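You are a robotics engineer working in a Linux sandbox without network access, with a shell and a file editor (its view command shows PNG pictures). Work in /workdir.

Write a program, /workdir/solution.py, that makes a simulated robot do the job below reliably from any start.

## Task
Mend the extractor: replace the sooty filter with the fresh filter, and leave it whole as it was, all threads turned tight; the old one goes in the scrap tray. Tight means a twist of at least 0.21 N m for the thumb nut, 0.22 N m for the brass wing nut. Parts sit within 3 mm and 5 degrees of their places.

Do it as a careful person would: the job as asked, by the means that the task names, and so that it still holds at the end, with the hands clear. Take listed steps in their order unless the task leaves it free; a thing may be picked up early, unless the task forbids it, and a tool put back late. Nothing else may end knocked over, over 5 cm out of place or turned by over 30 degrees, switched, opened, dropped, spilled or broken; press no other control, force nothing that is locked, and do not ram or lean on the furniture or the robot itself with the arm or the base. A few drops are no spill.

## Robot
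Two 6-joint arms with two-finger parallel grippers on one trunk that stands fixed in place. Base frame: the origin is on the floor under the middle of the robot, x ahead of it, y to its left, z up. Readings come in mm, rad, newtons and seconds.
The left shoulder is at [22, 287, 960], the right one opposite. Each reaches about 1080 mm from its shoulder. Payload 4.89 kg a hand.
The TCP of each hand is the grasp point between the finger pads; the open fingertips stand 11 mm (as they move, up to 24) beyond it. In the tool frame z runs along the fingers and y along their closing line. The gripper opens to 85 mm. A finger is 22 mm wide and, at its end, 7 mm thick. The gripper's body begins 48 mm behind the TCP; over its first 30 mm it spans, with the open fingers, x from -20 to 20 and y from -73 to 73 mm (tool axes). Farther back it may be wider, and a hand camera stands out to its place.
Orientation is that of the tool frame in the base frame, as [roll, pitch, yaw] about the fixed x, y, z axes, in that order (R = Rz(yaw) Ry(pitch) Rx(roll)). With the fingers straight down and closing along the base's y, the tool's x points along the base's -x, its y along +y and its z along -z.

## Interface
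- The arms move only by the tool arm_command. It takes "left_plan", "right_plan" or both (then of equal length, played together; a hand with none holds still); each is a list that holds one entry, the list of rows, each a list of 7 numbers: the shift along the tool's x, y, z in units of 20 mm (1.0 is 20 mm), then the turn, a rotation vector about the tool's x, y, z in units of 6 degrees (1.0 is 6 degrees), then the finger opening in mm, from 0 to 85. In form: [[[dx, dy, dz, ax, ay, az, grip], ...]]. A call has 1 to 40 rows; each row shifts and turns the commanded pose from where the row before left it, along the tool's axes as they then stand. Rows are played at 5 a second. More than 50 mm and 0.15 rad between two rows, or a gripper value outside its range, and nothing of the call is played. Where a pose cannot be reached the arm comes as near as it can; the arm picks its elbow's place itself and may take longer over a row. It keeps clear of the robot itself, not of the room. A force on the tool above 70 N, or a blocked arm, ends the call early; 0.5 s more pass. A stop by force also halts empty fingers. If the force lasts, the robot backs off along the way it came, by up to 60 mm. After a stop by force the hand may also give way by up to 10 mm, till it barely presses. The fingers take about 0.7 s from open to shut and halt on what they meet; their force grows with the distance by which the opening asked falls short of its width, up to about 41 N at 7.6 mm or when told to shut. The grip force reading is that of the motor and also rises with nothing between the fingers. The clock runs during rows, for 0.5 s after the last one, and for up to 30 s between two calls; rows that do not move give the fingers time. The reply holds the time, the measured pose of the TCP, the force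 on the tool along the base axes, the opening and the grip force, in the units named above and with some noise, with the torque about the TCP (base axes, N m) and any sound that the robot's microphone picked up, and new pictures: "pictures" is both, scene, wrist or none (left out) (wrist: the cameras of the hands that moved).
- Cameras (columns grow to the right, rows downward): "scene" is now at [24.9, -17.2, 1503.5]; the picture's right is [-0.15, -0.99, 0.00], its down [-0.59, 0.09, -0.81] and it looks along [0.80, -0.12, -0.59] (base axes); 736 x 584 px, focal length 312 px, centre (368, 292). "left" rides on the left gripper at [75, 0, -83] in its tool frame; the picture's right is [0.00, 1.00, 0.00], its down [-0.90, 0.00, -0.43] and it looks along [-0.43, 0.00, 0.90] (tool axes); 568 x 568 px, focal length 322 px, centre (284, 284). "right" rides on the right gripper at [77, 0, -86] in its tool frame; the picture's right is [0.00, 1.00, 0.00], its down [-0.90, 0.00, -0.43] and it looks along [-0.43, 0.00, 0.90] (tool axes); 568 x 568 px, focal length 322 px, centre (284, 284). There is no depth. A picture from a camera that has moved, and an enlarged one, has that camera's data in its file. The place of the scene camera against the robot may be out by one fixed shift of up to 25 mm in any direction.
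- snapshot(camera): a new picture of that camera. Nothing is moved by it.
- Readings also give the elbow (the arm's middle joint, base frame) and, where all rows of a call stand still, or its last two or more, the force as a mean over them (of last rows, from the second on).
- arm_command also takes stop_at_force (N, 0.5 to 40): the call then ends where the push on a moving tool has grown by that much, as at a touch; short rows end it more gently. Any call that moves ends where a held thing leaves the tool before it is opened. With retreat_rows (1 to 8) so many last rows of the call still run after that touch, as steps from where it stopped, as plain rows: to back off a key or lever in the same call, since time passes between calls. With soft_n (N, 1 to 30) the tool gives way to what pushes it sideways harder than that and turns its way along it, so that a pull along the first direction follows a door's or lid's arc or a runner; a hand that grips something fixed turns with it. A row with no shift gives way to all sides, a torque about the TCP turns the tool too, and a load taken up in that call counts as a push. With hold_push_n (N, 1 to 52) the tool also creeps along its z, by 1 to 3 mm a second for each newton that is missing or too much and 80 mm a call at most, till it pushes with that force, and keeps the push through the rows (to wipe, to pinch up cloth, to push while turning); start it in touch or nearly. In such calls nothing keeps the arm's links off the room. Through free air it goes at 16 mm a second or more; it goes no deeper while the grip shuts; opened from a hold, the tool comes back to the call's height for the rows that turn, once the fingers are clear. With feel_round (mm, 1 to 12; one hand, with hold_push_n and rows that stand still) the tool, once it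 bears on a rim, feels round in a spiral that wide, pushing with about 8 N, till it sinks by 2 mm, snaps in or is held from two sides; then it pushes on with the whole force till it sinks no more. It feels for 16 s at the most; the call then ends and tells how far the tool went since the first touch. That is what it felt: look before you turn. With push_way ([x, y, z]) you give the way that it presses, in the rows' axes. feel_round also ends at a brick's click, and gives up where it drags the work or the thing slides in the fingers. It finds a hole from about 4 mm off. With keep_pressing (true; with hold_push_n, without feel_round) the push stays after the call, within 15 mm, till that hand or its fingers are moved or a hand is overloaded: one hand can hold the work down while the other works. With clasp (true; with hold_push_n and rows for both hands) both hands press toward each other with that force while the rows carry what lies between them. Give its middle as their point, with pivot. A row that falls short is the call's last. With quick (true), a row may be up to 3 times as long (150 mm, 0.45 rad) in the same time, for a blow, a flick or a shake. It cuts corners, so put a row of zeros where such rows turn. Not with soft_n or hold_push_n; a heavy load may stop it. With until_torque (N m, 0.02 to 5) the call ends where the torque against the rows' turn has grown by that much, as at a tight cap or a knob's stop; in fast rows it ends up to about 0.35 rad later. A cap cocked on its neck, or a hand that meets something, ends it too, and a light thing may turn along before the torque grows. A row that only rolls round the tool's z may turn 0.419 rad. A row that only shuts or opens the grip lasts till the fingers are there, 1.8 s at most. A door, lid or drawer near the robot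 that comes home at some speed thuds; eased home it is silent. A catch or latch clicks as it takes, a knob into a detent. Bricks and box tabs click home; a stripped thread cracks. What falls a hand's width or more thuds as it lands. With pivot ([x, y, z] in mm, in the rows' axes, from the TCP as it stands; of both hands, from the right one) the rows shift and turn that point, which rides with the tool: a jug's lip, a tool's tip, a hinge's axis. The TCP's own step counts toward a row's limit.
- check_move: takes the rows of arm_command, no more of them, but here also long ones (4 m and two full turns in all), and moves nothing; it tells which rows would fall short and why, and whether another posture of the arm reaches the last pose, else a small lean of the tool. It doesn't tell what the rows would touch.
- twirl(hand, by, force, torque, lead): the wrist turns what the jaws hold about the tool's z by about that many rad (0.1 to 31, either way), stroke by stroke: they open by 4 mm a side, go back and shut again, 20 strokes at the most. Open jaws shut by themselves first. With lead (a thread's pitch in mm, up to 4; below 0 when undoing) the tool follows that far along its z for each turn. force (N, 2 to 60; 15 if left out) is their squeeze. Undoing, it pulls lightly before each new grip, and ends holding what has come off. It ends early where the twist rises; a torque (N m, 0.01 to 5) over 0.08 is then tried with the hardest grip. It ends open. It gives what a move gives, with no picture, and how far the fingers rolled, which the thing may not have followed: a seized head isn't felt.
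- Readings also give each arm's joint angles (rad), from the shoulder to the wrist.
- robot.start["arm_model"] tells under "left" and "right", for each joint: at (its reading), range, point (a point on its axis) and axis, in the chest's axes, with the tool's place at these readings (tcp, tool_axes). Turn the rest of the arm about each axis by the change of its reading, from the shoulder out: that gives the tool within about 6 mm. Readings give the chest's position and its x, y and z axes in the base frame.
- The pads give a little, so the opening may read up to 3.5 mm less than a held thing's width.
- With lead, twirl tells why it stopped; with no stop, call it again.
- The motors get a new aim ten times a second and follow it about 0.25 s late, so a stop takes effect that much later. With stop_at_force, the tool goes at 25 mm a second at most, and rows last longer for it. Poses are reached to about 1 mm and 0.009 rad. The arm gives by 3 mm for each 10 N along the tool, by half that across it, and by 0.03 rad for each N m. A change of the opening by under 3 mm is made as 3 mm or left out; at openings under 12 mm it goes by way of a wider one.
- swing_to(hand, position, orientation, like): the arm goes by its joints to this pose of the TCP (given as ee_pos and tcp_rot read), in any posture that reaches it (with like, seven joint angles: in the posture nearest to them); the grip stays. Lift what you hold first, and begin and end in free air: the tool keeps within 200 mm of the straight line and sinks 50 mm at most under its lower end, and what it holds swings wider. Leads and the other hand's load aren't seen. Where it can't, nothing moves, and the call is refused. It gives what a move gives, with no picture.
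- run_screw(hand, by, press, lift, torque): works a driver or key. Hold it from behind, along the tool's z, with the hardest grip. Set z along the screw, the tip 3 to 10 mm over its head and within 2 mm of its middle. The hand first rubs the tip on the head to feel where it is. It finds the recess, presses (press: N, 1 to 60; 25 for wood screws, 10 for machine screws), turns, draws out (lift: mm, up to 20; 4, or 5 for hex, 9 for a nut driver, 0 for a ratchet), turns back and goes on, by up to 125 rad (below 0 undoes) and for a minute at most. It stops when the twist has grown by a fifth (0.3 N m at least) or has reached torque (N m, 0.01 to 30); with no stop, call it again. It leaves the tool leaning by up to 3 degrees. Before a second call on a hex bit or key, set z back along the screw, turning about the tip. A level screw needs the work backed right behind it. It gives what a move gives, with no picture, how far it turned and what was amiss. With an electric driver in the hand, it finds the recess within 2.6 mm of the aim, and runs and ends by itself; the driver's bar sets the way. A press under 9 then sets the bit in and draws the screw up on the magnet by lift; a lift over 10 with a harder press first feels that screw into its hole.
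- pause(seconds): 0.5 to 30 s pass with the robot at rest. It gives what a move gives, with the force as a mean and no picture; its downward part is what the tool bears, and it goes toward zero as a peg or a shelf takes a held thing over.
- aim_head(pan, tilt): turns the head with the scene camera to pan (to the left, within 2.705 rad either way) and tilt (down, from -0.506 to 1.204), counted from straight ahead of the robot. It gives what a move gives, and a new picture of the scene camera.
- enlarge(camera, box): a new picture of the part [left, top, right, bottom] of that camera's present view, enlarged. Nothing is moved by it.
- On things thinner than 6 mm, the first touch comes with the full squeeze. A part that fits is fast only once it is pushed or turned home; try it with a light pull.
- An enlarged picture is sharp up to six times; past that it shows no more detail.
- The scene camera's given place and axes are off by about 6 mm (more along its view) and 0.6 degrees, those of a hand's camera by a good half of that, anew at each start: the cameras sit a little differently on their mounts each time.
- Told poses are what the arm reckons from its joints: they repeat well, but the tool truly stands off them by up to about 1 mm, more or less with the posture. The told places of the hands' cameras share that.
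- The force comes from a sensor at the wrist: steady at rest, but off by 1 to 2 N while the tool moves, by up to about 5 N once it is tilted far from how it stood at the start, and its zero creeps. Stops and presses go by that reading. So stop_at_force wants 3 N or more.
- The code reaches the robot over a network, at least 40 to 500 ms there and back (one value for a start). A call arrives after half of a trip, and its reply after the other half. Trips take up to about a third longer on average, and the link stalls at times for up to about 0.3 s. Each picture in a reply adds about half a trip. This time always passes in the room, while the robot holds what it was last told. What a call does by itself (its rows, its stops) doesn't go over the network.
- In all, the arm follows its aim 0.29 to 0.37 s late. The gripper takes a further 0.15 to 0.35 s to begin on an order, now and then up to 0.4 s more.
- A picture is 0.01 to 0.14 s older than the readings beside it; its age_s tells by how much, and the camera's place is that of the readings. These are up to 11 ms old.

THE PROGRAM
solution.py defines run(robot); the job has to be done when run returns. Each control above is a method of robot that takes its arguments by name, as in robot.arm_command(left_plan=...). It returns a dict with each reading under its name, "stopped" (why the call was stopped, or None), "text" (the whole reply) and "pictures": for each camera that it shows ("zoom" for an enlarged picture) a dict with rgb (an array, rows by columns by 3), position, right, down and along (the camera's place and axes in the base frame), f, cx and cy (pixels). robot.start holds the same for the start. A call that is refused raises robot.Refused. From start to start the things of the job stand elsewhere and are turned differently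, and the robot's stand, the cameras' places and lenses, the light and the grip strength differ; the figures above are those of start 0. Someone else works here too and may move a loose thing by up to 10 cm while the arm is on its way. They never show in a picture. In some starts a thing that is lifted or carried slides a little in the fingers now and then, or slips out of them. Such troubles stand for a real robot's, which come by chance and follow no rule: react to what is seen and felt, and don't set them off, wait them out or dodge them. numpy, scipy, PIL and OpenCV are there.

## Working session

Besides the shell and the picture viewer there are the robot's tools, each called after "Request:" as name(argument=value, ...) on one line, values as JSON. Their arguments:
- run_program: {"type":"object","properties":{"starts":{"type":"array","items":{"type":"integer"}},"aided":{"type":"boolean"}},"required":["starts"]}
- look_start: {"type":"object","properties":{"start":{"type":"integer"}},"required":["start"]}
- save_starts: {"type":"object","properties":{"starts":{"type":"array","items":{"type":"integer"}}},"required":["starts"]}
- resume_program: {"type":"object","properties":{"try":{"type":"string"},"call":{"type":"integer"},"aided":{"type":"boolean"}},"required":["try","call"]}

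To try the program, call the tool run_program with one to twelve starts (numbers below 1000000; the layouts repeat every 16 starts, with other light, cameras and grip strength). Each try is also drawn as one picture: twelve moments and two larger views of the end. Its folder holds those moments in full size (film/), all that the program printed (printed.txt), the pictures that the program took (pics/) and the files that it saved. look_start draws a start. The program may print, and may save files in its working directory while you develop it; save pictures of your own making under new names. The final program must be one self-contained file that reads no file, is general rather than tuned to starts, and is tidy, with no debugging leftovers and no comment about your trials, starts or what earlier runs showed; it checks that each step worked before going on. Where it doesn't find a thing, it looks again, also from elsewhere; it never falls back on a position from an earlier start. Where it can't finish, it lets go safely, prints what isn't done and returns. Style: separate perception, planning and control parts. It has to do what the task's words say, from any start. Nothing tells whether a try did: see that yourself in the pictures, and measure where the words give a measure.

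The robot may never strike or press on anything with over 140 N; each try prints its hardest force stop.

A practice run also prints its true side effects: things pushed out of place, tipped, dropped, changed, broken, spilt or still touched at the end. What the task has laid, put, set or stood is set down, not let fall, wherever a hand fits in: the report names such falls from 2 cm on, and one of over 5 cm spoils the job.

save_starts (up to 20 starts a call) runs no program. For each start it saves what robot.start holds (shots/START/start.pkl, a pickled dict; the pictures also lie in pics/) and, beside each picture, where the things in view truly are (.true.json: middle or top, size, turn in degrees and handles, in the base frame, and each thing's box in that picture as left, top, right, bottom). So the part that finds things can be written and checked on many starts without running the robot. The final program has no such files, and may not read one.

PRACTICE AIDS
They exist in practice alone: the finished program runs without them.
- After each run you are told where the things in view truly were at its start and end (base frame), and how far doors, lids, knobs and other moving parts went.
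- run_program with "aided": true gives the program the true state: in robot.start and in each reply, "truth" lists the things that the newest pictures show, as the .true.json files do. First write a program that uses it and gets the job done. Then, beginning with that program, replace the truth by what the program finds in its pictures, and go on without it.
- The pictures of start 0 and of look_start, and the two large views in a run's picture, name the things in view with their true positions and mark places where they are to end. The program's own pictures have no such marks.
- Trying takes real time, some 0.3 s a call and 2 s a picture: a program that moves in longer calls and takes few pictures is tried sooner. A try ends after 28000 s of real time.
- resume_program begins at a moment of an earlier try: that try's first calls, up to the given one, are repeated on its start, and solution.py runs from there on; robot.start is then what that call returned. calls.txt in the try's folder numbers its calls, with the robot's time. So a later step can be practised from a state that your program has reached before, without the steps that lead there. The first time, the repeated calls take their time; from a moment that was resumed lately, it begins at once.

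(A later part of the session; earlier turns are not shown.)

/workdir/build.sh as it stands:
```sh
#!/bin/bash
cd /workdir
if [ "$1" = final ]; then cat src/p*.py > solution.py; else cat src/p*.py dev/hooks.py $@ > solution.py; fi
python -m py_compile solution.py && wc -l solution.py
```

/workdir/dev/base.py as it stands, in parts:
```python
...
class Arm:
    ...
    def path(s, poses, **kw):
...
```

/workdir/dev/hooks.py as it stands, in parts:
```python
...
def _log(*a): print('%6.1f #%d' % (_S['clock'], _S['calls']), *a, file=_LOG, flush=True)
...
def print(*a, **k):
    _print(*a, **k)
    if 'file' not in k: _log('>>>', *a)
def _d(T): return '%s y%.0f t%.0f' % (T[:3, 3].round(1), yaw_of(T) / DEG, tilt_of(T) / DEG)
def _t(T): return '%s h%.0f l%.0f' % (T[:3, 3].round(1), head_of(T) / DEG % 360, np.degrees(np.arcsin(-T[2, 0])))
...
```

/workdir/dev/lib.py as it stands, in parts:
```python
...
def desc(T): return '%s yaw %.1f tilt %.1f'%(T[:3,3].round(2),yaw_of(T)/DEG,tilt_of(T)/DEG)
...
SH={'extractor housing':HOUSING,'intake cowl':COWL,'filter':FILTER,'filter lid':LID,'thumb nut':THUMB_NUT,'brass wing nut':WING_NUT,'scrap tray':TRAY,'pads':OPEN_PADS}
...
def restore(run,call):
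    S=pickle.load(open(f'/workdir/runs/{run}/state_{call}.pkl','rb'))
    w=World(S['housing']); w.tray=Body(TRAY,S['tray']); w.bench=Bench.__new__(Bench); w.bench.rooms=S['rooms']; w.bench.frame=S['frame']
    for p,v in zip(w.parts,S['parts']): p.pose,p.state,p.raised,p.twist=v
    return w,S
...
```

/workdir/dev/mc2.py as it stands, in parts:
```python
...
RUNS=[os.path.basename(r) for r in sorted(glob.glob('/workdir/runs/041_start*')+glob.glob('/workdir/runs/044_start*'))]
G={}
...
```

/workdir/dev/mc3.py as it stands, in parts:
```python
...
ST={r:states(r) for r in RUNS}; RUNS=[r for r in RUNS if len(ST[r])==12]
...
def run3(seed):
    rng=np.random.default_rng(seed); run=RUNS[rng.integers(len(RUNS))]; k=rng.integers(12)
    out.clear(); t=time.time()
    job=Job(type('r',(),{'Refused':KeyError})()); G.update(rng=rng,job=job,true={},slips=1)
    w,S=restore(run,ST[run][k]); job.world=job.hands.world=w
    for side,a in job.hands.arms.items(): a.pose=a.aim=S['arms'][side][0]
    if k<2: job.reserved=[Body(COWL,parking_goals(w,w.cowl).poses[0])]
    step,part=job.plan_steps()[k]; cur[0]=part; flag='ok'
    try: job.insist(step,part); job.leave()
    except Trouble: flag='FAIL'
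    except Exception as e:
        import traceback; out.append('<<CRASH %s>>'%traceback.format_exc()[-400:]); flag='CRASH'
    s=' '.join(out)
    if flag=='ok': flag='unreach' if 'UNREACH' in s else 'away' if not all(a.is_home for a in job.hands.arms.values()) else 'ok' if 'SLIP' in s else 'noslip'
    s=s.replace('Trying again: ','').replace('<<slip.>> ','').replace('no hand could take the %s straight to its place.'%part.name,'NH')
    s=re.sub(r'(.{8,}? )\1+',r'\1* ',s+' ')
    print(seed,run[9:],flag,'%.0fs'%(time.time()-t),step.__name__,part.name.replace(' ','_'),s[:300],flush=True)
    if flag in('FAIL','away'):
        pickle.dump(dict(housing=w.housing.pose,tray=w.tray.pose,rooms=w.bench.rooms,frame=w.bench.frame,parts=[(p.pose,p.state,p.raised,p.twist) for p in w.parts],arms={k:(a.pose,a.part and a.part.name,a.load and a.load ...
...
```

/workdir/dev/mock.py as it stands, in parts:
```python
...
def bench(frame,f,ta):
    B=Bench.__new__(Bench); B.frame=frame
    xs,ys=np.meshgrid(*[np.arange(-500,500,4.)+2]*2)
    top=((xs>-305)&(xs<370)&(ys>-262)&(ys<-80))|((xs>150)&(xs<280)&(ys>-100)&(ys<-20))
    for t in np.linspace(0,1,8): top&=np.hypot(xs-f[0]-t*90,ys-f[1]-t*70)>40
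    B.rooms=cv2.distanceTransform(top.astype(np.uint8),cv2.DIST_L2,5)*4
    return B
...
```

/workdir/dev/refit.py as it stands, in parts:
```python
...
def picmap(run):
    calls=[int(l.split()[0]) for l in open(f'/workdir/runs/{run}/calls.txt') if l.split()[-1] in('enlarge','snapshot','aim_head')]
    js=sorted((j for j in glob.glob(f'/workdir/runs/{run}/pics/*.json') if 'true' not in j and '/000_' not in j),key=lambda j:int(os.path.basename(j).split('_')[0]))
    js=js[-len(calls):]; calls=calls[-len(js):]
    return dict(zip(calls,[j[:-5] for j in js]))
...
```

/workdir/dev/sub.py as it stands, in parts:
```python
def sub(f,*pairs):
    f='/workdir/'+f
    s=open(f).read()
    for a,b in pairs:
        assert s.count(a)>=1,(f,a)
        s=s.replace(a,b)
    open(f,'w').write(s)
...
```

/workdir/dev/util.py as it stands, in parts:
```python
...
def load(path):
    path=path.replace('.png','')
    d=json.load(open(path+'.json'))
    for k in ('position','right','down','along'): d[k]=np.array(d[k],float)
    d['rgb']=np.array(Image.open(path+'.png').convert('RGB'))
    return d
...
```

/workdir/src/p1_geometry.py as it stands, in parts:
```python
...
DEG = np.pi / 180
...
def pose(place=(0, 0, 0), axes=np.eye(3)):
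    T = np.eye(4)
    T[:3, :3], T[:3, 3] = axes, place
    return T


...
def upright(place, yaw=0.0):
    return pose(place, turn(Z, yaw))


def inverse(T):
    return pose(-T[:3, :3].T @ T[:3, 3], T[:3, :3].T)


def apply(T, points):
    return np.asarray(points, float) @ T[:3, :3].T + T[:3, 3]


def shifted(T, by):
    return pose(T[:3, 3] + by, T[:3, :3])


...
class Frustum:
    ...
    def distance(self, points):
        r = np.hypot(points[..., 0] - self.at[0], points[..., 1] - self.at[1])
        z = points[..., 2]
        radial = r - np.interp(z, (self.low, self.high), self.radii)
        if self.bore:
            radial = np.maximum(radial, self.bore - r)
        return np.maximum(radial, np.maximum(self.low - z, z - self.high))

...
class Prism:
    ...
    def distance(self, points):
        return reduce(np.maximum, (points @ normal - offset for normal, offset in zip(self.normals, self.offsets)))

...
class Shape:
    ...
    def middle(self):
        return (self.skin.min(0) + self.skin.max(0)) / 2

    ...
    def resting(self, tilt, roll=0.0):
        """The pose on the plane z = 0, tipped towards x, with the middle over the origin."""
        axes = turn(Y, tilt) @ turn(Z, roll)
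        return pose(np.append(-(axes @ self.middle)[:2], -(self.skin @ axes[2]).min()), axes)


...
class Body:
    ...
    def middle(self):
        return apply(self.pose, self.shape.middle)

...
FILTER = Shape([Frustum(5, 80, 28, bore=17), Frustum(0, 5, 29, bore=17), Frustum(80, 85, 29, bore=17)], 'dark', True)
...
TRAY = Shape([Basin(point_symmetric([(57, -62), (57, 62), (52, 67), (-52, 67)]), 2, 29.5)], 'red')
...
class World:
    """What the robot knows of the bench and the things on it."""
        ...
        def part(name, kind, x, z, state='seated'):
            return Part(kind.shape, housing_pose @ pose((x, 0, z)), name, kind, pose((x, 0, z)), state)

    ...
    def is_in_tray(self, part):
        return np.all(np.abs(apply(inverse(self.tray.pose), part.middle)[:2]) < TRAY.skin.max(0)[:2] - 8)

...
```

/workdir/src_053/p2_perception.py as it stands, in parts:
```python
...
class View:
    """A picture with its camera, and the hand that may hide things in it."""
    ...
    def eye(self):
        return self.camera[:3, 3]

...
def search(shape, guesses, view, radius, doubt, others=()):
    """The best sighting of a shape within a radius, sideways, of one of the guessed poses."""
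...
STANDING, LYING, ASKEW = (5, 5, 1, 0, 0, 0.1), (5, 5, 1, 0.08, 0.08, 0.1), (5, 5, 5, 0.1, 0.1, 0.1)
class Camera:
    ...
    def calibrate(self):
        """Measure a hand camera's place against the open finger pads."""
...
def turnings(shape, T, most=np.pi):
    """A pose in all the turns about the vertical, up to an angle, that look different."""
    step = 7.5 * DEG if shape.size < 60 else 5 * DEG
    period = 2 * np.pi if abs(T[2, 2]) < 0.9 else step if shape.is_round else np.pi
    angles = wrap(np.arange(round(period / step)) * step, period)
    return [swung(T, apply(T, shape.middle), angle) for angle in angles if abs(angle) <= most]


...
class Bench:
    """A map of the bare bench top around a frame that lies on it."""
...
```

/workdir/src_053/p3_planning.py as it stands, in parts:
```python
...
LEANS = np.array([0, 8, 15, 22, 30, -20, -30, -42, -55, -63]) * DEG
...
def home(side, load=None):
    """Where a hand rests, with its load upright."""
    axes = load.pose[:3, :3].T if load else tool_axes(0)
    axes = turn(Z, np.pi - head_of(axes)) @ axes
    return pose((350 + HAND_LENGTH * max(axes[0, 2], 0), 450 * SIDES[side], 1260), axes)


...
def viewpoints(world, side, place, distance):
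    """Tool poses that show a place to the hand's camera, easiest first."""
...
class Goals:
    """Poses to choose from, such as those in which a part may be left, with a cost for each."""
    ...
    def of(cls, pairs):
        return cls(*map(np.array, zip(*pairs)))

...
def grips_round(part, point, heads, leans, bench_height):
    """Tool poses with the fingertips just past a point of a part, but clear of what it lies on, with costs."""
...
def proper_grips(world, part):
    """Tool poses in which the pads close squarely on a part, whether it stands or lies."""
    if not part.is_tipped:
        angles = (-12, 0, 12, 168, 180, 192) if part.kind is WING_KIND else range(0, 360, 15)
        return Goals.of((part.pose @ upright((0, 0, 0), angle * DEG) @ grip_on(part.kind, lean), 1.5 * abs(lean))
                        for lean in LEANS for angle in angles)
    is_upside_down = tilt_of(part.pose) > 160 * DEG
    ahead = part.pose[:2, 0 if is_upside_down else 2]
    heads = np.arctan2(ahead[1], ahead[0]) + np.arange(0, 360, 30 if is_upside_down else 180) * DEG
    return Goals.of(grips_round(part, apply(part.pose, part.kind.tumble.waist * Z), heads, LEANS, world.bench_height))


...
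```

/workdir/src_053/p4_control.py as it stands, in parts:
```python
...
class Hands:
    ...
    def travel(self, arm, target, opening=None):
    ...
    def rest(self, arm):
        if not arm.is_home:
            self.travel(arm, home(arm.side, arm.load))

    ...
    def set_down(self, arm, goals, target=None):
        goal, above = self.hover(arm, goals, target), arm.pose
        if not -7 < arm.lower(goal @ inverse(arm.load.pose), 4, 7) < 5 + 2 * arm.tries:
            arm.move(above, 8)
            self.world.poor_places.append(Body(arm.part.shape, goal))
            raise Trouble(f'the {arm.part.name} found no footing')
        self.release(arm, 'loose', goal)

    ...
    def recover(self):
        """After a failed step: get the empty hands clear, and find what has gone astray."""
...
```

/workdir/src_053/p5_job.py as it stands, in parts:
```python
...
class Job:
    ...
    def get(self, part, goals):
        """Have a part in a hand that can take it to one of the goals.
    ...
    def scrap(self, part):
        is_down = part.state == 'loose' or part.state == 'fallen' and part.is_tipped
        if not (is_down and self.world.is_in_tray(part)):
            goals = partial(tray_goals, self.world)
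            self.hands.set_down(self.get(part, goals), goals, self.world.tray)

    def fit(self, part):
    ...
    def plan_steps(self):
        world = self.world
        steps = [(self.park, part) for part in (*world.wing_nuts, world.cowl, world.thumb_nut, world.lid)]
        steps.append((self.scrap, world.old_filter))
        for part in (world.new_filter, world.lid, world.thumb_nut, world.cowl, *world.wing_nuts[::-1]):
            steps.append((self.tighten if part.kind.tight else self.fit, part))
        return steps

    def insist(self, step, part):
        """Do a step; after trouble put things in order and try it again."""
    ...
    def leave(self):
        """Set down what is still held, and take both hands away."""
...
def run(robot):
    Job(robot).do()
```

```bash
cd /workdir; cat dev/mc2.py | head -70; python - <<'E'
import sys; sys.path.insert(0,'dev')
from sub import *
sub('src/p5_job.py',("""        is_down = part.state == 'loose' or part.state == 'fallen' and part.is_tipped
        if not (is_down and self.world.is_in_tray(part)):
            goals = partial(tray_goals, self.world)
            self.hands.set_down(self.get(part, goals), goals, self.world.tray)
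""","""        \"\"\"Stand a part in the tray. One that has fallen into it is taken up and set down anew, if a hand can.\"\"\"
        world, goals = self.world, partial(tray_goals, self.world)
        if part.state == 'fallen' and world.is_in_tray(part) and sum(map(world.is_in_tray, world.poor_places)) > 2:
            print(f'The {part.name} stays in the tray as it fell: no hand gets hold of it.')
        elif not (part.state == 'loose' and world.is_in_tray(part)):
            self.hands.set_down(self.get(part, goals), goals, world.tray)
"""))
E
```

```text
"""Monte Carlo dry runs with parts that slip out, tumble, and are moved; poses are seen with small errors"""
import sys
seeds=eval(sys.argv[1]); sys.argv=sys.argv[:1]
from mock import *
import mock, re
RUNS=[os.path.basename(r) for r in sorted(glob.glob('/workdir/runs/041_start*')+glob.glob('/workdir/runs/044_start*'))]
G={}
def on_bench(w,pts):
    ab=apply(inverse(w.housing.pose),pts)
    return ab[:,1].min()>-262 and ab[:,0].min()>-320 and ab[:,0].max()<370 and ab[:,1].max()<130
def landing(w,part,at):
    rng=G['rng']; sh=part.shape
    for n in range(400):
        rests=((0,0),*part.kind.tumble.rests)
        tilt,roll=rests[0] if rng.random()<0.35 else rests[1+rng.integers(len(rests)-1)]
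        xy=at[:2]+rng.normal(size=2)*(20+n/3)
        for level in (DECK,TRAY_FLOOR,0):
            T=upright((*xy,w.bench_height+level),rng.uniform(0,2*np.pi))@sh.resting(tilt*DEG,roll*DEG)
            pts=apply(T,sh.skin)
            if level and not any(o.distance(np.array([[*xy,w.bench_height+level-1.5]])).min()<0.5 for o in (w.housing,w.tray)): continue
            if level==DECK and (sh.size>40 or rng.random()<0.7): continue
            if on_bench(w,pts) and all(o.distance(pts+Z).min()>0.2 and Body(sh,T).distance(apply(o.pose,o.shape.skin)-Z).min()>0.2 for o in [*w.things(but=part),*w.zones()]): return T
    raise KeyError('no landing')
def _loc(s,part,arm):
    w=s.world
    for cam in s.vantages(arm,np.append(part.middle[:2],w.bench_height+DECK/2),200):
        if G['rng'].random()<0.25: continue
        part.pose=G['true'].pop(part) if part in G['true'] else upright((*part.middle[:2],w.bench_height),yaw_of(part.pose)) if tilt_of(part.pose)<72*DEG else part.pose
        part.state='fallen' if part.is_tipped or part.bottom>w.bench_height+2 else 'loose'
        out.append('{AT %s t%.0f}'%(apply(inverse(w.housing.pose),part.middle).round(),tilt_of(part.pose)/DEG)); return
    raise Trouble('nowhere')
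Hands.locate=_loc
def _find(s,body,arm,radius,name):
    for cam in s.vantages(arm,body.middle,radius):
        if G['rng'].random()<0.25: continue
        return body.pose
    raise Trouble('nowhere '+name)
Hands.find=_find
def _look(cam,body,others,radius=10):
    who=sys._getframe(1).f_code.co_name
    if who=='confirm' and not isinstance(body,Part) and G['rng'].random()<0.08: out.append('{BLIND}'); return None
    return shifted(body.pose,G['rng'].normal(size=3)*(.8,.8,0))
lib.look_at=_look
_play=Arm.play
def play(s,poses,opening=None,**k):
    rng=G['rng']
    if s.part and G['slips']>0 and s.part in G['victims'] and rng.random()<0.15 and sys._getframe(1).f_code.co_name!='comes_off':
        G['slips']-=1; poses=poses[:1+rng.integers(len(poses))]
        _play(s,poses,opening,**k); s.width=0
        part=s.let_go_of('lost'); G['true'][part]=landing(G['job'].world,part,part.middle)
        out.append('{SLIP}'); raise Trouble('slip')
    return _play(s,poses,opening,**k)
Arm.play=play
def run_mc(seed):
    rng=np.random.default_rng(seed); run=RUNS[seed%len(RUNS)]
    first=min(int(re.findall(r'state_(\d+)',f)[0]) for f in glob.glob(f'/workdir/runs/{run}/state_*.pkl'))
    out.clear(); t=time.time()
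    job=Job(type('r',(),{'Refused':KeyError})()); G.update(rng=rng,job=job,true={},slips=2,victims=[])
    def survey():
        w,_=restore(run,first); job.world=job.hands.world=w
        w.place_housing(swung(shifted(w.housing.pose,rng.normal(size=3)*(2,2,.5)),place_of(w.housing.pose),rng.normal()*DEG))
        job.reserved=[Body(COWL,parking_goals(w,w.cowl).poses[0])]
        G['victims']=[w.parts[k] for k in rng.choice(7,3,replace=False)]
    job.survey=survey
    ins=job.insist; done=[0]
    def insist(step,part):
        cur[0]=part; out.append('|'+step.__name__[0]+':'+part.name[:3]); ins(step,part); done[0]+=1
    job.insist=insist
    try: job.do()
    except Exception as e:
```

```bash
cd /workdir/dev; cat > mc4.py <<'E'
"""The old filter lies in the tray"""
import sys
seeds4=eval(sys.argv[1]); sys.argv[1]='[]'
from mc3 import *
import mc3
def run4(seed):
    rng=np.random.default_rng(seed); run=RUNS[rng.integers(len(RUNS))]; k=5
    out.clear(); t=time.time()
    job=Job(type('r',(),{'Refused':KeyError})()); G.update(rng=rng,job=job,true={},slips=0)
    w,S=restore(run,ST[run][k]); job.world=job.hands.world=w
    for side,a in job.hands.arms.items(): a.pose=a.aim=home(side)
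    step,part=job.plan_steps()[k]; cur[0]=part; flag='ok'
    while True:
        yaw=rng.integers(4)*np.pi/2+rng.normal()*0.2; T=w.tray.pose@upright((*rng.uniform(-20,20,2),4),yaw)@FILTER.resting(np.pi/2)
        if w.tray.distance(apply(T,FILTER.skin)+Z).min()>0: break
    way=np.cross(T[:3,2],Z)*rng.choice([-1,1])
    while w.tray.distance(apply(shifted(T,way),FILTER.skin)+Z).min()>0 and rng.random()<0.985: T=shifted(T,way)
    part.pose,part.state=T,'fallen'; out.append('%s y%.0f'%(apply(inverse(w.tray.pose),part.middle).round(),yaw/DEG))
    try: job.insist(step,part); job.leave()
    except Trouble: flag='FAIL'
    s=' '.join(out).replace('Trying again: ','').replace('the sooty filter had to be moved to a better place first.','MV').replace('no hand can take the sooty filter to its place.','NH')
    s=re.sub(r'(.{8,}? )\1+',r'\1* ',s+' ')
    print(seed,run[9:],'LEFT' if 'stays' in s else flag,'%.0fs'%(time.time()-t),s[:230],flush=True)
for s in seeds4: run4(s)
E
export OMP_NUM_THREADS=1; timeout 500 python mc4.py "range(0,12)" > /tmp/a.txt 2>&1 & timeout 500 python mc4.py "range(12,24)" > /tmp/b.txt 2>&1; wait; cat /tmp/a.txt /tmp/b.txt
```

```text
0 222 ok 1s [ 6. -9. 33.] y4 r h195 l60 [ 296 -166] {AT [ 300. -160.   42.] t0} <<MV>> r h225 l-0 [-215    0] 
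1 202 LEFT 16s [24. 13. 33.] y94 <<NH>> {AT [-190.   13.   33.] t90} * <<The sooty filter stays in the tray as it fell: no hand gets hold of it.>> 
2 220 LEFT 15s [-22. -13.  33.] y84 <<NH>> {AT [-237.  -13.   33.] t90} * <<The sooty filter stays in the tray as it fell: no hand gets hold of it.>> 
3 220 LEFT 16s [ 1. 35. 33.] y-2 <<NH>> {AT [-214.   35.   33.] t90} * <<The sooty filter stays in the tray as it fell: no hand gets hold of it.>> 
4 215 LEFT 12s [ 25. -17.  33.] y268 <<NH>> {AT [-184.  -12.   33.] t90} * <<The sooty filter stays in the tray as it fell: no hand gets hold of it.>> 
5 212 ok 1s [-3. -8. 33.] y255 r h105 l-82 [ 162 -218] <<MV>> r h225 l-0 [-215   -1] 
6 202 LEFT 14s [26. -7. 33.] y88 <<NH>> {AT [-188.   -7.   33.] t90} * <<The sooty filter stays in the tray as it fell: no hand gets hold of it.>> 
7 223 ok 1s [-5. -7. 33.] y84 l h75 l-80 [-196 -206] {AT [-200. -200.   42.] t0} <<MV>> l h165 l-0 [-214    0] 
8 215 ok 6s [17.  5. 33.] y75 l h78 l-69 [ -52 -142] {AT [ -56. -136.   42.] t0} <<MV>> l h180 l-0 [-210    5] 
9 202 ok 1s [-13.  10.  33.] y273 r h285 l-80 [-205 -196] {AT [-199. -200.   42.] t0} <<MV>> l h165 l-0 [-214    0] 
10 219 LEFT 15s [-21.  -9.  33.] y262 <<NH>> {AT [-236.   -7.   33.] t90} * <<The sooty filter stays in the tray as it fell: no hand gets hold of it.>> 
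11 195 ok 1s [-6. 18. 33.] y16 r h105 l-80 [ 164 -222] {AT [ 158. -218.   42.] t0} <<MV>> r h225 l-0 [-215   -1] 
12 209 ok 8s [19. -6. 33.] y102 l h198 l-0 [ -63 -119] {AT [-100. -140.   29.] t90} <<MV>> r h165 l-20 [ 337 -199] {AT [ 300. -220.   29.] t90} <<MV>> r h105 l-80 [ 146 -224] {AT [ 140. -220.   42.] t0} <<MV>> r h225 l-0 [-215    0] 
13 223 ok 2s [ 3. -3. 33.] y4 r h285 l-80 [-206 -196] {AT [-200. -200.   42.] t0} <<MV>> l h165 l-0 [-214   -1] 
14 195 ok 8s [19. 12. 33.] y259 l h161 l-0 [ -21 -163] {AT [ -42. -200.   29.] t90} <<MV>> r h105 l-80 [ 164 -222] {AT [ 158. -218.   42.] t0} <<MV>> r h225 l-0 [-218    0] 
15 223 LEFT 17s [ -4. -31.  33.] y189 <<NH>> {AT [-217.  -31.   33.] t90} * <<The sooty filter stays in the tray as it fell: no hand gets hold of it.>> 
16 206 LEFT 13s [-25.  17.  33.] y272 <<NH>> {AT [-240.   15.   33.] t90} * <<The sooty filter stays in the tray as it fell: no hand gets hold of it.>> 
17 219 ok 2s [10. -5. 33.] y274 r h105 l-80 [   6 -204] {AT [  -0. -200.   42.] t0} <<MV>> l h165 l-0 [-214    0] 
18 222 ok 1s [ -8. -17.  33.] y77 l h75 l-80 [-156 -206] {AT [-160. -200.   42.] t0} <<MV>> l h180 l-0 [-215   -2] 
19 209 ok 2s [-16.  10.  33.] y73 r h105 l-80 [ 146 -224] {AT [ 140. -220.   42.] t0} <<MV>> r h225 l-0 [-213   -1] 
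20 222 ok 7s [-17.   0.  33.] y104 l h72 l-73 [-156 -206] {AT [-160. -200.   42.] t0} <<MV>> l h180 l-0 [-216   -1] 
21 199 ok 1s [  1. -16.  33.] y81 l h75 l-72 [ -56 -146] {AT [ -60. -140.   42.] t0} <<MV>> l h180 l-0 [-212    1] 
22 219 ok 2s [-16.   6.  33.] y76 l h165 l-0 [  37 -179] {AT [  -0. -200.   29.] t90} <<MV>> r h105 l-82 [ 180 -220] <<MV>> r h225 l-0 [-216    3] 
23 192 ok 6s [-7. 30. 33.] y190 l h186 l22 [  -3 -199] {AT [ -40. -220.   29.] t90} <<MV>> r h105 l-80 [ 266 -204] {AT [ 260. -200.   42.] t0} <<MV>> r h210 l-0 [-216   -1] 
```

```bash
cd /workdir; python - <<'E'
import sys; sys.path.insert(0,'dev')
from sub import *
sub('src/p3_planning.py',("""    return Goals.of(grips_round(part, apply(part.pose, part.kind.tumble.waist * Z), heads, LEANS, world.bench_height))
""","""    grips = grips_round(part, apply(part.pose, part.kind.tumble.waist * Z), heads, LEANS, world.bench_height)
    # With the hand rolled about a lying part's axis, one finger stays above a low wall beside it.
    return Goals.of((part.pose @ upright((0, 0, 0), roll * DEG) @ inverse(part.pose) @ tool, cost + abs(roll) / 8)
                    for roll in ((0, -17, 17) if part.may_roll else (0,)) for tool, cost in grips)
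"""))
E
cd dev; export OMP_NUM_THREADS=1; timeout 500 python mc4.py "range(0,20)" > /tmp/a.txt 2>&1 & timeout 500 python mc4.py "range(20,40)" > /tmp/b.txt 2>&1; wait; cat /tmp/a.txt /tmp/b.txt | cut -c1-200
```

```text
0 222 ok 1s [ 6. -9. 33.] y4 r h195 l60 [ 296 -166] {AT [ 300. -160.   42.] t0} <<MV>> r h225 l-0 [-215    0] 
1 202 ok 1s [24. 13. 33.] y94 l h59 l-80 [-195 -206] {AT [-199. -200.   42.] t0} <<MV>> l h165 l-0 [-214    1] 
2 220 ok 1s [-22. -13.  33.] y84 l h62 l-80 [-200 -187] {AT [-200. -180.   42.] t0} <<MV>> l h165 l-0 [-215    0] 
3 220 ok 1s [ 1. 35. 33.] y-2 r h302 l-80 [-206 -176] {AT [-200. -180.   42.] t0} <<MV>> l h165 l-0 [-214   -1] 
4 215 ok 1s [ 25. -17.  33.] y268 l h62 l-80 [ -55 -203] {AT [ -55. -196.   42.] t0} <<MV>> l h180 l-0 [-211    4] 
5 212 ok 1s [-3. -8. 33.] y255 r h105 l-82 [ 162 -218] <<MV>> r h225 l-0 [-215   -1] 
6 202 ok 1s [26. -7. 33.] y88 l h59 l-80 [-195 -206] {AT [-199. -200.   42.] t0} <<MV>> l h165 l-0 [-213    0] 
7 223 ok 1s [-5. -7. 33.] y84 l h75 l-80 [-196 -206] {AT [-200. -200.   42.] t0} <<MV>> l h165 l-0 [-214    0] 
8 215 ok 1s [17.  5. 33.] y75 l h58 l-72 [ -52 -202] {AT [ -55. -196.   42.] t0} <<MV>> l h180 l-0 [-210    5] 
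9 202 ok 1s [-13.  10.  33.] y273 r h285 l-80 [-205 -196] {AT [-199. -200.   42.] t0} <<MV>> l h165 l-0 [-214    0] 
10 219 ok 2s [-21.  -9.  33.] y262 r h119 l-80 [   7 -200] {AT [  -0. -200.   42.] t0} <<MV>> l h165 l-0 [-214    2] 
11 195 ok 1s [-6. 18. 33.] y16 r h105 l-80 [ 164 -222] {AT [ 158. -218.   42.] t0} <<MV>> r h225 l-0 [-215   -1] 
12 209 ok 1s [19. -6. 33.] y102 l h88 l-65 [ -94 -144] {AT [-100. -140.   42.] t0} <<MV>> l h165 l-0 [-215    1] 
13 223 ok 1s [ 3. -3. 33.] y4 r h285 l-80 [-206 -196] {AT [-200. -200.   42.] t0} <<MV>> l h165 l-0 [-214   -1] 
14 195 ok 1s [19. 12. 33.] y259 r h92 l-75 [ 158 -218] <<MV>> r h225 l-0 [-217   -1] 
15 223 ok 1s [ -4. -31.  33.] y189 l h62 l-82 [-200 -200] <<MV>> l h165 l-0 [-213    0] 
16 206 ok 1s [-25.  17.  33.] y272 r h88 l-72 [ 306 -164] {AT [ 300. -160.   42.] t0} <<MV>> r h226 l-0 [-214   -1] 
17 219 ok 2s [10. -5. 33.] y274 r h105 l-80 [   6 -204] {AT [  -0. -200.   42.] t0} <<MV>> l h165 l-0 [-214    0] 
18 222 ok 1s [ -8. -17.  33.] y77 l h75 l-80 [-156 -206] {AT [-160. -200.   42.] t0} <<MV>> l h180 l-0 [-215   -2] 
19 209 ok 3s [-16.  10.  33.] y73 r h105 l-80 [ 146 -224] {AT [ 140. -220.   42.] t0} <<MV>> r h225 l-0 [-213   -1] 
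20 222 ok 1s [-17.   0.  33.] y104 l h62 l-80 [-160 -207] {AT [-160. -200.   42.] t0} <<MV>> l h180 l-0 [-216   -1] 
21 199 ok 1s [  1. -16.  33.] y81 l h75 l-72 [ -56 -146] {AT [ -60. -140.   42.] t0} <<MV>> l h180 l-0 [-212    1] 
22 219 ok 2s [-16.   6.  33.] y76 l h165 l-0 [  37 -179] {AT [  -0. -200.   29.] t90} <<MV>> r h105 l-82 [ 180 -220] <<MV>> r h225 l-0 [-216    3] 
23 192 ok 2s [-7. 30. 33.] y190 r h88 l-80 [ 286 -144] {AT [ 280. -140.   42.] t0} <<MV>> r h210 l-0 [-216    0] 
24 201 ok 1s [-24.  -2.  33.] y94 l h62 l-80 [-220 -207] {AT [-220. -200.   42.] t0} <<MV>> l h165 l-0 [-212   -2] 
25 205 ok 2s [-11.  -4.  33.] y-0 r h105 l-80 [ 186 -204] {AT [ 180. -200.   42.] t0} <<MV>> r h225 l-0 [-215    2] 
26 222 ok 1s [-24. -11.  33.] y265 r h88 l-72 [ 306 -164] {AT [ 300. -160.   42.] t0} <<MV>> r h225 l-0 [-215   -1] 
27 192 ok 2s [ 13. -13.  33.] y88 r h15 l0 [ 281 -163] {AT [ 260. -200.   29.] t90} <<MV>> r h105 l-82 [ 120 -220] <<MV>> r h210 l-0 [-213   -1] 
28 212 ok 1s [ 26. -18.  33.] y272 r h92 l-72 [ 285 -143] {AT [ 281. -136.   42.] t0} <<MV>> r h225 l8 [-215    1] 
29 223 ok 1s [  1. -36.  33.] y1 r h298 l-82 [-200 -200] <<MV>> l h165 l-0 [-214    0] 
30 195 ok 1s [26. -9. 33.] y271 r h92 l-80 [ 162 -225] {AT [ 158. -218.   42.] t0} <<MV>> r h225 l-0 [-217    1] 
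31 206 ok 3s [25. -0. 33.] y273 r h92 l-82 [ 300 -200] <<MV>> r h226 l-0 [-215   -5] 
32 222 ok 2s [ -1. -31.  33.] y9 l h58 l-82 [-160 -200] <<MV>> l h180 l-0 [-216   -1] 
33 222 ok 1s [ 22. -11.  33.] y84 l h58 l-82 [-160 -200] <<MV>> l h180 l-0 [-216   -1] 
34 194 ok 1s [22. 17. 33.] y92 l h58 l-80 [ -56 -206] {AT [ -60. -200.   42.] t0} <<MV>> {BLIND} l h165 l-0 [-214    2] 
35 194 ok 1s [-21.  12.  33.] y99 r h122 l-80 [ 206 -224] {AT [ 200. -220.   42.] t0} <<MV>> r h225 l-0 [-216    1] 
36 201 ok 1s [-26.  14.  33.] y272 r h118 l-80 [ 247 -160] {AT [ 240. -160.   42.] t0} <<MV>> r h225 l-0 [-214    1] 
37 197 ok 5s [  4. -19.  33.] y96 l h157 l0 [ -98 -140] {AT [-140. -140.   29.] t90} <<MV>> l h45 l-80 [-200 -227] {AT [-200. -220.   42.] t0} <<MV>> {BLIND} l h167 l-0 [-179    6] 
38 198 ok 2s [ 25. -18.  33.] y92 r h345 l-0 [ -63 -119] {AT [-100. -140.   29.] t90} <<MV>> r h165 l-20 [ 317 -179] {AT [ 280. -200.   29.] t90} <<MV>> r h105 l-80 [ 146 -224] {AT [ 140. -220.   42.]
39 227 ok 2s [-24. -12.  33.] y274 r h119 l-72 [ -13 -200] {AT [ -20. -200.   42.] t0} <<MV>> l h165 l-0 [-214    2] 
```

```bash
cd /workdir; python - <<'E'
import sys; sys.path.insert(0,'dev')
from refit import *
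M=picmap('053_start508')
for c,b in M.items():
    if c>331 or c<14: continue
    d=json.load(open(b+'.json')); v=View(dict(d,rgb=cv2.imread(b+'.png')[...,::-1].copy()))
    ray=v.camera[:3,:3]@np.r_[(v.extent/2-v.centre)/v.focal,1]
    best=None
    for name in ('brass wing nut','intake cowl','thumb nut','filter lid'):
        sh=SH[name]; z=900+sh.middle[2]; p=v.eye+ray*(z-v.eye[2])/ray[2]
        if v.eye[2]>900+2*sh.middle[2]+260: continue
        f=search(sh,turnings(sh,pose((*p[:2],900))),v,8,STANDING)
        if f.support>0.68: print(c,name,'%.2f'%f.support,desc(f.pose))
E
```

```text
24 intake cowl 0.76 [760.04 -96.59 899.75] yaw -85.0 tilt 0.0
27 intake cowl 0.69 [758.6  -96.98 899.67] yaw -75.0 tilt 0.0
43 intake cowl 0.74 [ 748.42 -100.17  900.03] yaw 45.0 tilt 0.0
51 intake cowl 0.77 [750.65 -91.95 899.97] yaw -60.0 tilt 0.0
59 intake cowl 0.68 [748.99 -88.87 899.89] yaw 45.0 tilt 0.0
67 intake cowl 0.71 [748.54 -88.47 899.9 ] yaw 50.0 tilt 0.0
75 intake cowl 0.70 [748.18 -87.86 899.96] yaw 45.0 tilt 0.0
83 intake cowl 0.71 [746.75 -91.44 899.93] yaw 10.0 tilt 0.0
91 intake cowl 0.72 [ 744.54 -100.16  899.97] yaw -65.0 tilt 0.0
99 intake cowl 0.81 [744.64 -93.67 899.97] yaw -75.0 tilt 0.0
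107 intake cowl 0.73 [ 742.21 -100.15  899.97] yaw 25.0 tilt 0.0
115 intake cowl 0.75 [ 741.66 -101.55  899.94] yaw -70.0 tilt 0.0
123 intake cowl 0.69 [742.48 -92.99 899.84] yaw -70.0 tilt 0.0
129 intake cowl 0.80 [ 640.69 -248.03  900.04] yaw 71.0 tilt 0.0
135 brass wing nut 0.81 [ 682.21 -252.54  898.83] yaw 14.2 tilt 0.0
141 intake cowl 0.78 [650.94   9.02 900.5 ] yaw 15.0 tilt 0.0
144 intake cowl 0.85 [651.84   8.73 900.49] yaw 85.0 tilt 0.0
156 intake cowl 0.69 [647.86  15.61 899.87] yaw -20.0 tilt 0.0
228 brass wing nut 0.82 [431.31  29.17 899.22] yaw -14.9 tilt 0.0
245 intake cowl 0.81 [ 527.19 -126.43  900.06] yaw -44.7 tilt 0.0
302 thumb nut 0.81 [ 751.86 -323.07  900.81] yaw 0.0 tilt 0.0
318 filter lid 0.71 [ 639.32 -210.45  898.19] yaw -0.0 tilt 0.0
```

```bash
cd /workdir; cat > /tmp/resume508.py <<'E'

_init=Job.__init__
def _jinit(s,robot):
    st=dict(robot.pause(seconds=0.5)); st['pictures']={c:robot.snapshot(camera=c)['pictures'][c] for c in('left','right','scene')}
    robot.start=st; _init(s,robot)
Job.__init__=_jinit
def _survey(s):
    hands=s.hands
    world=s.world=hands.world=World(upright((698,-38,900),-45*DEG))
    world.tray=Body(TRAY,upright((544,115,900),-46*DEG))
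    for p,(x,y,a) in zip((*world.wing_nuts,world.cowl,world.thumb_nut,world.lid,world.new_filter),((682.2,-252.5,14),(431.3,29.2,-15),(527.2,-126.4,-44.7),(751.9,-323.1,0),(639.3,-210.5,0),(833,-182,0))):
        p.pose,p.state=upright((x,y,900),a*DEG),'loose'
    world.old_filter.pose,world.old_filter.state=upright((580,80,1080)),'lost'
    for arm in hands.arms.values():
        if arm.is_home: hands.travel(arm,viewpoints(world,arm.side,world.housing.middle,350)[0],85)
        _log('calib',arm.side,arm.camera.calibrate(),arm.camera.shift); hands.rest(arm)
    from PIL import Image
    import json
    b='/workdir/runs/053_start508/pics/'
    world.bench=Bench.__new__(Bench); world.bench.frame=world.housing.pose; world.bench.rooms=_pickle.loads(_zl.decompress(_b64.b64decode(_ROOMS)))
    hands.recover()
Job.survey=_survey
_ps=Job.plan_steps
Job.plan_steps=lambda s:_ps(s)[5:]
import base64 as _b64, zlib as _zl
E
python - <<'E'
import sys,base64,zlib; sys.path.insert(0,'dev')
from refit import *
M=picmap('053_start508')
for c,b in M.items():
    if c<20: d=json.load(open(b+'.json')); print(c,np.round(d['position']),round(d['f']))
b=M[15]; d=json.load(open(b+'.json')); v=View(dict(d,rgb=cv2.imread(b+'.png')[...,::-1].copy()))
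B=Bench(v,upright((698,-38,900),-45*DEG)); print((B.rooms>0).sum())
open('/tmp/resume508.py','a').write('_ROOMS="%s"\n'%base64.b64encode(zlib.compress(pickle.dumps(B.rooms))).decode())
E
sed -i '/from PIL import Image/d;/    import json/d;/b=.\/workdir/d' /tmp/resume508.py; ./build.sh /tmp/resume508.py
```

```text
3 [  22.   -2. 1496.] 409
4 [  22.   -2. 1496.] 1256
6 [ 522.   65. 1330.] 387
7 [ 522.   65. 1330.] 427
8 [ 522.   65. 1330.] 553
11 [ 524. -140. 1315.] 393
12 [ 524. -140. 1315.] 425
13 [ 524. -140. 1315.] 527
15 [  22.   -2. 1496.] 540
16 [  22.   -2. 1496.] 507
17 [  22.   -2. 1496.] 2229
18 [  22.   -2. 1496.] 533
19 [  22.   -2. 1496.] 2362
13180
2102 solution.py
```

Request:
resume_program(try="053_start508", call=330, aided=false)

```text
start 508: the program ran to its end; ended at 2254 s after 522 calls; force stops 0; side effects: fume old was dropped, not set down; picture: runs/054_start508/film.png
truly, at the start (base frame, mm): fresh filter middle [833.0, -182.0, 942.0], turned 55.0 degrees; intake cowl middle [698.0, -38.0, 1062.0], turned -45.0 degrees; brass wing nut middle [639.0, 21.0, 990.0], turned -45.0 degrees; brass wing nut middle [757.0, -96.0, 990.0], turned -45.0 degrees; fume scrap top [546.0, 114.0, 904.0], turned -45.0 degrees; scrap tray middle [546.0, 114.0, 915.0], turned -45.0 degrees; leaflet middle [779.0, 251.0, 1020.0], turned -44.0 degrees
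truly, at the end (base frame, mm): fresh filter middle [698.0, -38.0, 1018.0], turned 54.0 degrees; filter lid middle [697.0, -38.0, 1069.0], turned -35.0 degrees; intake cowl middle [698.0, -37.0, 1062.0], turned -45.0 degrees; thumb nut middle [698.0, -38.0, 1086.0], turned -68.0 degrees; brass wing nut middle [639.0, 21.0, 990.0], turned -32.0 degrees; brass wing nut middle [756.0, -97.0, 990.0], turned -46.0 degrees; sooty filter middle [546.0, 117.0, 946.0], turned -146.0 degrees; fume scrap top [544.0, 115.0, 904.0], turned -46.0 degrees
truly, parts that move: left workbench drawer slides from 0 (shut) to 415 (open) mm: 0 at the start, 0 to 0 on the way, 0 at the end
Trying again: the sooty filter had to be moved to a better place first.
Trying again: the lid did not go on.
The thumb nut is tight: it bore 0.43 N m.
Trying again: the cowl slipped out of the fingers.
Trying again: the cowl did not go on.
The left wing nut is tight: it bore 0.45 N m.
The right wing nut is tight: it bore 0.47 N m.
The filter is replaced and the extractor is closed.
END real 1763 pics 106
```

```bash
cd /workdir; cut -c1-200 runs/054_start508/log.txt | head -60; grep -n "heard" runs/054_start508/log.txt
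```

```text
 933.5 #5    calibrate<_survey pads p4 sup 0.86 [-3.7 -2.1  3.2] y0 t0 
 933.5 #5 calib left True [ 3.7  2.1 -3.2]
 941.1 #6 travel left [ 350.  450. 1260.] h180 l-0 off 0.8
 945.6 #7 travel right [ 606.5  -90.8 1221.1] h210 l15 off 1.1
 945.6 #8    calibrate<_survey pads p5 sup 0.88 [ 1.  -3.2  2. ] y0 t0 
 945.6 #8 calib right True [-1.   3.2 -2. ]
 951.0 #9 travel right [ 350. -450. 1260.] h180 l-0 off 2.5
 951.0 #11    closely<hunt_fallen filter p7 sup 0.34 [521.1 103.9 903.9] y-0 t0 no truth
 951.0 #11    closely<hunt_fallen filter p7 sup 0.68 [553.4  66.7 933.4] y137 t90 no truth
 951.0 #11    closely<hunt_fallen filter p7 sup 0.34 [495.8 110.9 915. ] y0 t22 no truth
 951.0 #11    closely<hunt_fallen filter p7 sup 0.45 [488.5 129.  924.3] y-45 t47 no truth
 951.0 #11    closely<hunt_fallen filter p7 sup 0.37 [482.1 135.1 930.1] y-45 t66 no truth
 951.0 #11    closely<hunt_fallen filter p7 sup 0.68 [553.4  66.7 933.4] y137 t90 no truth
 951.0 #11    closely<hunt_fallen filter p7 sup 0.37 [541.9  84.9 961.8] y143 t111 no truth
 951.0 #11    closely<hunt_fallen filter p7 sup 0.43 [531.4  84.6 982.7] y134 t133 no truth
 951.0 #11    closely<hunt_fallen filter p7 sup 0.30 [497.5 114.4 993.7] y1 t157 no truth
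 951.0 #11 LOCATED sooty filter fallen p7 [553.4  66.7 933.4] y137 t90 ab [-219.  -29.   33.] none
 951.0 #11 === scrap sooty filter real 713
 973.3 #12 travel right [519.4 123.  990.8] h137 l8 off 2.4
 973.3 #13    look_at<confirm filter p8 sup 0.64 [549.5  67.5 936.1] y137 t91 no truth
 978.9 #16    look_at<approach filter p9 sup 0.67 [549.3  67.7 935.4] y137 t91 no truth
 989.4 #20    sighting<look_at_load filter p10 sup 0.69 [ 551.3   66.  1037.6] y137 t90 no truth
 989.4 #20    sighting<look_at_load filter p10 sup 0.69 [ 551.3   66.  1037.6] y137 t90 no truth
 989.4 #20    sighting<look_at_load filter p10 sup 0.69 [ 551.3   65.9 1037.4] y137 t90 no truth
 998.8 #21 travel right [ 825.8 -373.5 1004.9] h92 l-81 off 2.2
 998.8 #22    sighting<look_at_load filter p11 sup 0.79 [ 823.6 -363.3  948.2] y75 t1 no truth
 998.8 #22    sighting<look_at_load filter p11 sup 0.79 [ 823.6 -363.3  948.2] y75 t1 no truth
 998.8 #22    sighting<look_at_load filter p11 sup 0.79 [ 823.6 -363.3  948.2] y75 t1 no truth
1007.5 #25 lower -> 0.7 lat [-0.1 -0.5] w 56.8
1011.9 #28    look_at<release filter p12 sup 0.81 [ 825.  -362.7  899.9] y75 t0 no truth
1011.9 #28 >>> Trying again: the sooty filter had to be moved to a better place first.
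1023.7 #31 travel right [ 825.  -362.7 1029.3] h180 l-0 off 0.9
1023.7 #32    look_at<confirm filter p13 sup 0.79 [ 825.1 -362.7  900.7] y75 t0 no truth
1029.0 #35    look_at<approach filter p14 sup 0.85 [ 825.2 -362.9  900.8] y75 t0 no truth
1042.7 #39 travel right [ 544.   115.  1030.6] h224 l0 off 2.0
1042.7 #40    sighting<look_at_load filter p15 sup 0.80 [545.8 115.9 949.6] y119 t1 no truth
1042.7 #40    sighting<look_at_load filter p15 sup 0.80 [545.8 115.9 949.6] y119 t1 no truth
1042.7 #40    sighting<look_at_load filter p15 sup 0.80 [545.8 115.9 949.6] y119 t1 no truth
1042.7 #41    look_at<confirm scrap tray p16 sup 0.93 [545.4 116.9 902. ] y-46 t0 no truth
1052.4 #44 lower -> -0.7 lat [ 0.1 -0.2] w 56.8
1056.8 #47    look_at<release filter p17 sup 0.81 [545.2 117.1 905. ] y119 t0 no truth
1056.8 #47 === fit fresh filter real 777
1063.0 #48 travel right [ 823.8 -184.5 1030.3] h195 l8 off 1.9
1063.0 #49    look_at<confirm filter p18 sup 0.79 [ 832.8 -182.1  900.7] y-0 t0 no truth
1068.3 #52    look_at<approach filter p19 sup 0.77 [ 832.9 -182.1  901.1] y-0 t0 no truth
1080.8 #56 travel right [ 695.5  -38.7 1189. ] h195 l8 off 1.3
1080.8 #57    sighting<look_at_load filter p20 sup 0.80 [ 697.2  -38.8 1107.1] y0 t1 no truth
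1080.8 #57    sighting<look_at_load filter p20 sup 0.67 [ 698.8  -38.1 1107. ] y0 t2 no truth
1080.8 #57    sighting<look_at_load filter p20 sup 0.81 [ 697.3  -38.8 1107.3] y0 t1 no truth
1090.3 #60    sighting<look_at_load filter p21 sup 0.80 [698.5 -37.8 996.3] y0 t0 no truth
1090.3 #60    sighting<look_at_load filter p21 sup 0.80 [698.5 -37.8 996.3] y0 t0 no truth
1090.3 #60    sighting<look_at_load filter p21 sup 0.80 [698.5 -37.8 996.3] y0 t0 no truth
1090.3 #61    look_at<put_on extractor housing p22 sup 0.77 [697.4 -38.1 900.3] y-45 t0 no truth
1099.6 #64 lower -> 1.8 lat [0.2 0.1] w 57.6
1104.4 #67    look_at<release filter p23 sup 0.79 [697.5 -37.9 976.8] y-0 t0 no truth
1104.4 #67 === fit lid real 809
1110.0 #68 travel right [ 639.3 -210.5  980.4] h180 l-0 off 0.7
1110.0 #69    look_at<confirm filter lid p24 sup 0.73 [ 639.9 -207.4  899.5] y0 t0 no truth
1115.5 #72    look_at<approach filter lid p25 sup 0.72 [ 639.9 -207.3  900.4] y0 t0 no truth
1128.1 #76 travel right [ 697.4  -38.1 1136.4] h195 l0 off 0.9
114:1444.9 #209    !! heard: thud
```

```bash
cd /workdir; for r in 039_start16 039_start18 039_start21 039_start22 039_start25 039_start26 040_start17 040_start18 040_start21 040_start25 044_start219; do echo "== $r"; grep -A12 "DROPPED sooty\|sooty filter slipped" runs/$r/log.txt | grep "DROPPED\|slipped\|LOCATED" | cut -c1-170 | head -4; done; ls runs/039_start16
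```

```text
== 039_start16
 788.5 #308 DROPPED sooty filter [ 659.5  -10.1 1134.6] y-45 t0 ab [-47.  -7. 234.]
 792.5 #312 LOCATED sooty filter fallen p77 [657.  -13.  976.7] y0 t0 ab [-47. -11. 118.] true [ 2.  -2.  -1.2] tilt 0 0.83 0.28
== 039_start18
== 039_start21
 873.5 #346 DROPPED sooty filter [ 698.2  -37.7 1083.9] y-44 t0 ab [  2.  -0. 184.]
 877.4 #349 LOCATED sooty filter fallen p88 [697.  -36.8 978. ] y-44 t1 ab [  1.  -1. 121.] true [ 1.3 -0.8 -2.5] tilt 0
== 039_start22
== 039_start25
== 039_start26
== 040_start17
== 040_start18
== 040_start21
== 040_start25
== 044_start219
1010.5 #378 >>> Trying again: the sooty filter slipped out of the fingers.
1014.9 #381 LOCATED sooty filter fallen p94 [769.1  33.6 975.6] y-45 t1 ab [  2.  -1. 117.] none
calls.txt
film
film.png
fits.pkl
log.txt
pics
printed.txt
solution.py
state_118.pkl
state_19.pkl
state_210.pkl
state_221.pkl
state_225.pkl
state_281.pkl
state_298.pkl
state_308.pkl
state_329.pkl
state_342.pkl
state_366.pkl
state_382.pkl
state_403.pkl
state_502.pkl
state_522.pkl
state_532.pkl
state_658.pkl
```

```bash
cd /workdir; sed -n '60,82p;108,150p' runs/054_start508/log.txt | cut -c1-190 | grep -v "sighting<" ; python - <<'E'
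import sys; sys.path.insert(0,'dev')
from refit import *
M=picmap('053_start504')
ims=[]
for c,f in M.items():
    if 318<=c<=362:
        im=cv2.resize(cv2.imread(f+'.png'),(300,300)); cv2.putText(im,'call %d'%c,(5,20),0,0.7,(0,255,0),2); ims.append(im)
while len(ims)%5: ims.append(np.zeros_like(ims[0]))
cv2.imwrite('/tmp/m504.png',np.vstack([np.hstack(ims[i:i+5]) for i in range(0,len(ims),5)]))
E
```

```text
1128.1 #76 travel right [ 697.4  -38.1 1136.4] h195 l0 off 0.9
1131.1 #79    look_at<put_on extractor housing p27 sup 0.89 [697.1 -38.2 900.2] y-45 t0 no truth
1137.6 #82 lower -> 30.7 lat [-0.7 -0.6] w 27.6
1141.0 #83   press [  1.3   0.6 -18. ] [1.7 0.2 3.5]
1141.0 #83 FEEL moved [  1.3   0.6 -18. ] w 27.6
1143.7 #84 >>> Trying again: the lid did not go on.
1145.4 #85 travel right [ 697.3  -38.2 1136.3] h195 l0 off 0.5
1148.8 #88    look_at<put_on extractor housing p29 sup 0.88 [697.2 -38.2 900.2] y-45 t0 no truth
1157.5 #91 lower -> 6.4 lat [0.8 0. ] w 27.6
1161.8 #94    look_at<release filter lid p30 sup 0.68 [ 697.7  -37.4 1060.7] y15 t0 no truth
1161.8 #94 === tighten thumb nut real 848
1168.1 #95 travel right [ 751.9 -323.1  978. ] h180 l-0 off 0.5
1168.1 #96    look_at<confirm thumb nut p31 sup 0.79 [ 753.6 -320.   902. ] y-0 t0 no truth
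1170.7 #97 travel right [ 753.6 -320.   980.1] h180 l-0 off 0.5
1170.7 #98    look_at<confirm thumb nut p32 sup 0.82 [ 753.3 -320.   902.6] y-0 t0 no truth
1175.9 #101    look_at<approach thumb nut p33 sup 0.76 [ 753.3 -320.3  902.3] y-0 t0 no truth
1188.7 #105 travel right [ 697.2  -38.2 1132.8] h195 l0 off 1.9
1418.3 #197   stroke h0.0 a104 w29.2  F [ 0.1  0.2 -0.3] tw 0.48 piv [697.4 -38.3] st 0 
1423.8 #200 >>> The thumb nut is tight: it bore 0.43 N m.
1423.8 #200 === fit cowl real 1022
1427.7 #201 travel right [ 509.6 -131.2 1116.3] h195 l15 off 1.1
1427.7 #202    look_at<confirm intake cowl p39 sup 0.77 [ 527.2 -123.3  901.3] y-45 t0 no truth
1433.9 #205    look_at<approach intake cowl p40 sup 0.78 [ 527.2 -123.5  901.9] y-45 t0 no truth
1444.9 #209    !! heard: thud
1444.9 #209    !! stopped stopped in row 5 (right hand): the held thing left the tool; the commanded pose is now the measured one
1444.9 #209 >>> Trying again: the cowl slipped out of the fingers.
1449.8 #213    closely<hunt_fallen intake cowl p42 sup 0.75 [ 526.3 -123.9  900.3] y-43 t0 no truth
1449.8 #213    closely<hunt_fallen intake cowl p42 sup 0.34 [ 460.6 -170.4  958.1] y98 t96 no truth
1449.8 #213    closely<hunt_fallen intake cowl p42 sup 0.37 [586.4 -60.3 957.1] y-41 t97 no truth
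1449.8 #213    closely<hunt_fallen intake cowl p42 sup 0.37 [612.1 -81.6 959.7] y-30 t97 no truth
1449.8 #213 LOCATED cowl loose p42 [ 526.3 -123.9  900.3] y-43 t0 ab [ -59. -183.   86.] none
1487.8 #214 travel right [ 508.8 -129.1 1116.6] h197 l15 off 0.5
1487.8 #215    look_at<confirm intake cowl p43 sup 0.77 [ 526.8 -124.   901.5] y-43 t0 no truth
1493.4 #218    look_at<approach intake cowl p44 sup 0.77 [ 526.9 -124.   902. ] y-43 t0 no truth
1506.7 #222 travel right [ 692.5  -38.9 1288.1] h195 l15 off 0.8
1517.2 #227    look_at<put_on extractor housing p47 sup 0.78 [699.3 -35.4 900.1] y-45 t0 no truth
1527.8 #230 lower -> 20.4 lat [0.6 0.3] w 51.2
1531.2 #231   press [0.1 0.  0. ] [-0.1  0.1  4. ]
1548.5 #232 FEEL moved [-5.3  0.7 -0.3] w 50.8
1554.8 #233 >>> Trying again: the cowl did not go on.
1556.4 #234 travel right [ 694.9  -36.2 1288.9] h190 l14 off 0.9
1567.8 #239    look_at<put_on extractor housing p50 sup 0.74 [697.8 -36.9 899.4] y-45 t0 no truth
1580.5 #242 lower -> 2.3 lat [ 0.2 -0.1] w 50.8
1585.1 #245    look_at<release intake cowl p51 sup 0.78 [696.9 -36.9 977.6] y-45 t0 no truth
1585.1 #245 === tighten left wing nut real 1177
1595.1 #246 travel right [ 350. -450. 1260.] h180 l-0 off 3.5
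1602.0 #247 travel left [414.2  37.9 977.7] h153 l15 off 0.3
1602.0 #248    look_at<confirm brass wing nut p52 sup 0.83 [429.4  33.2 901. ] y-15 t0 no truth
```

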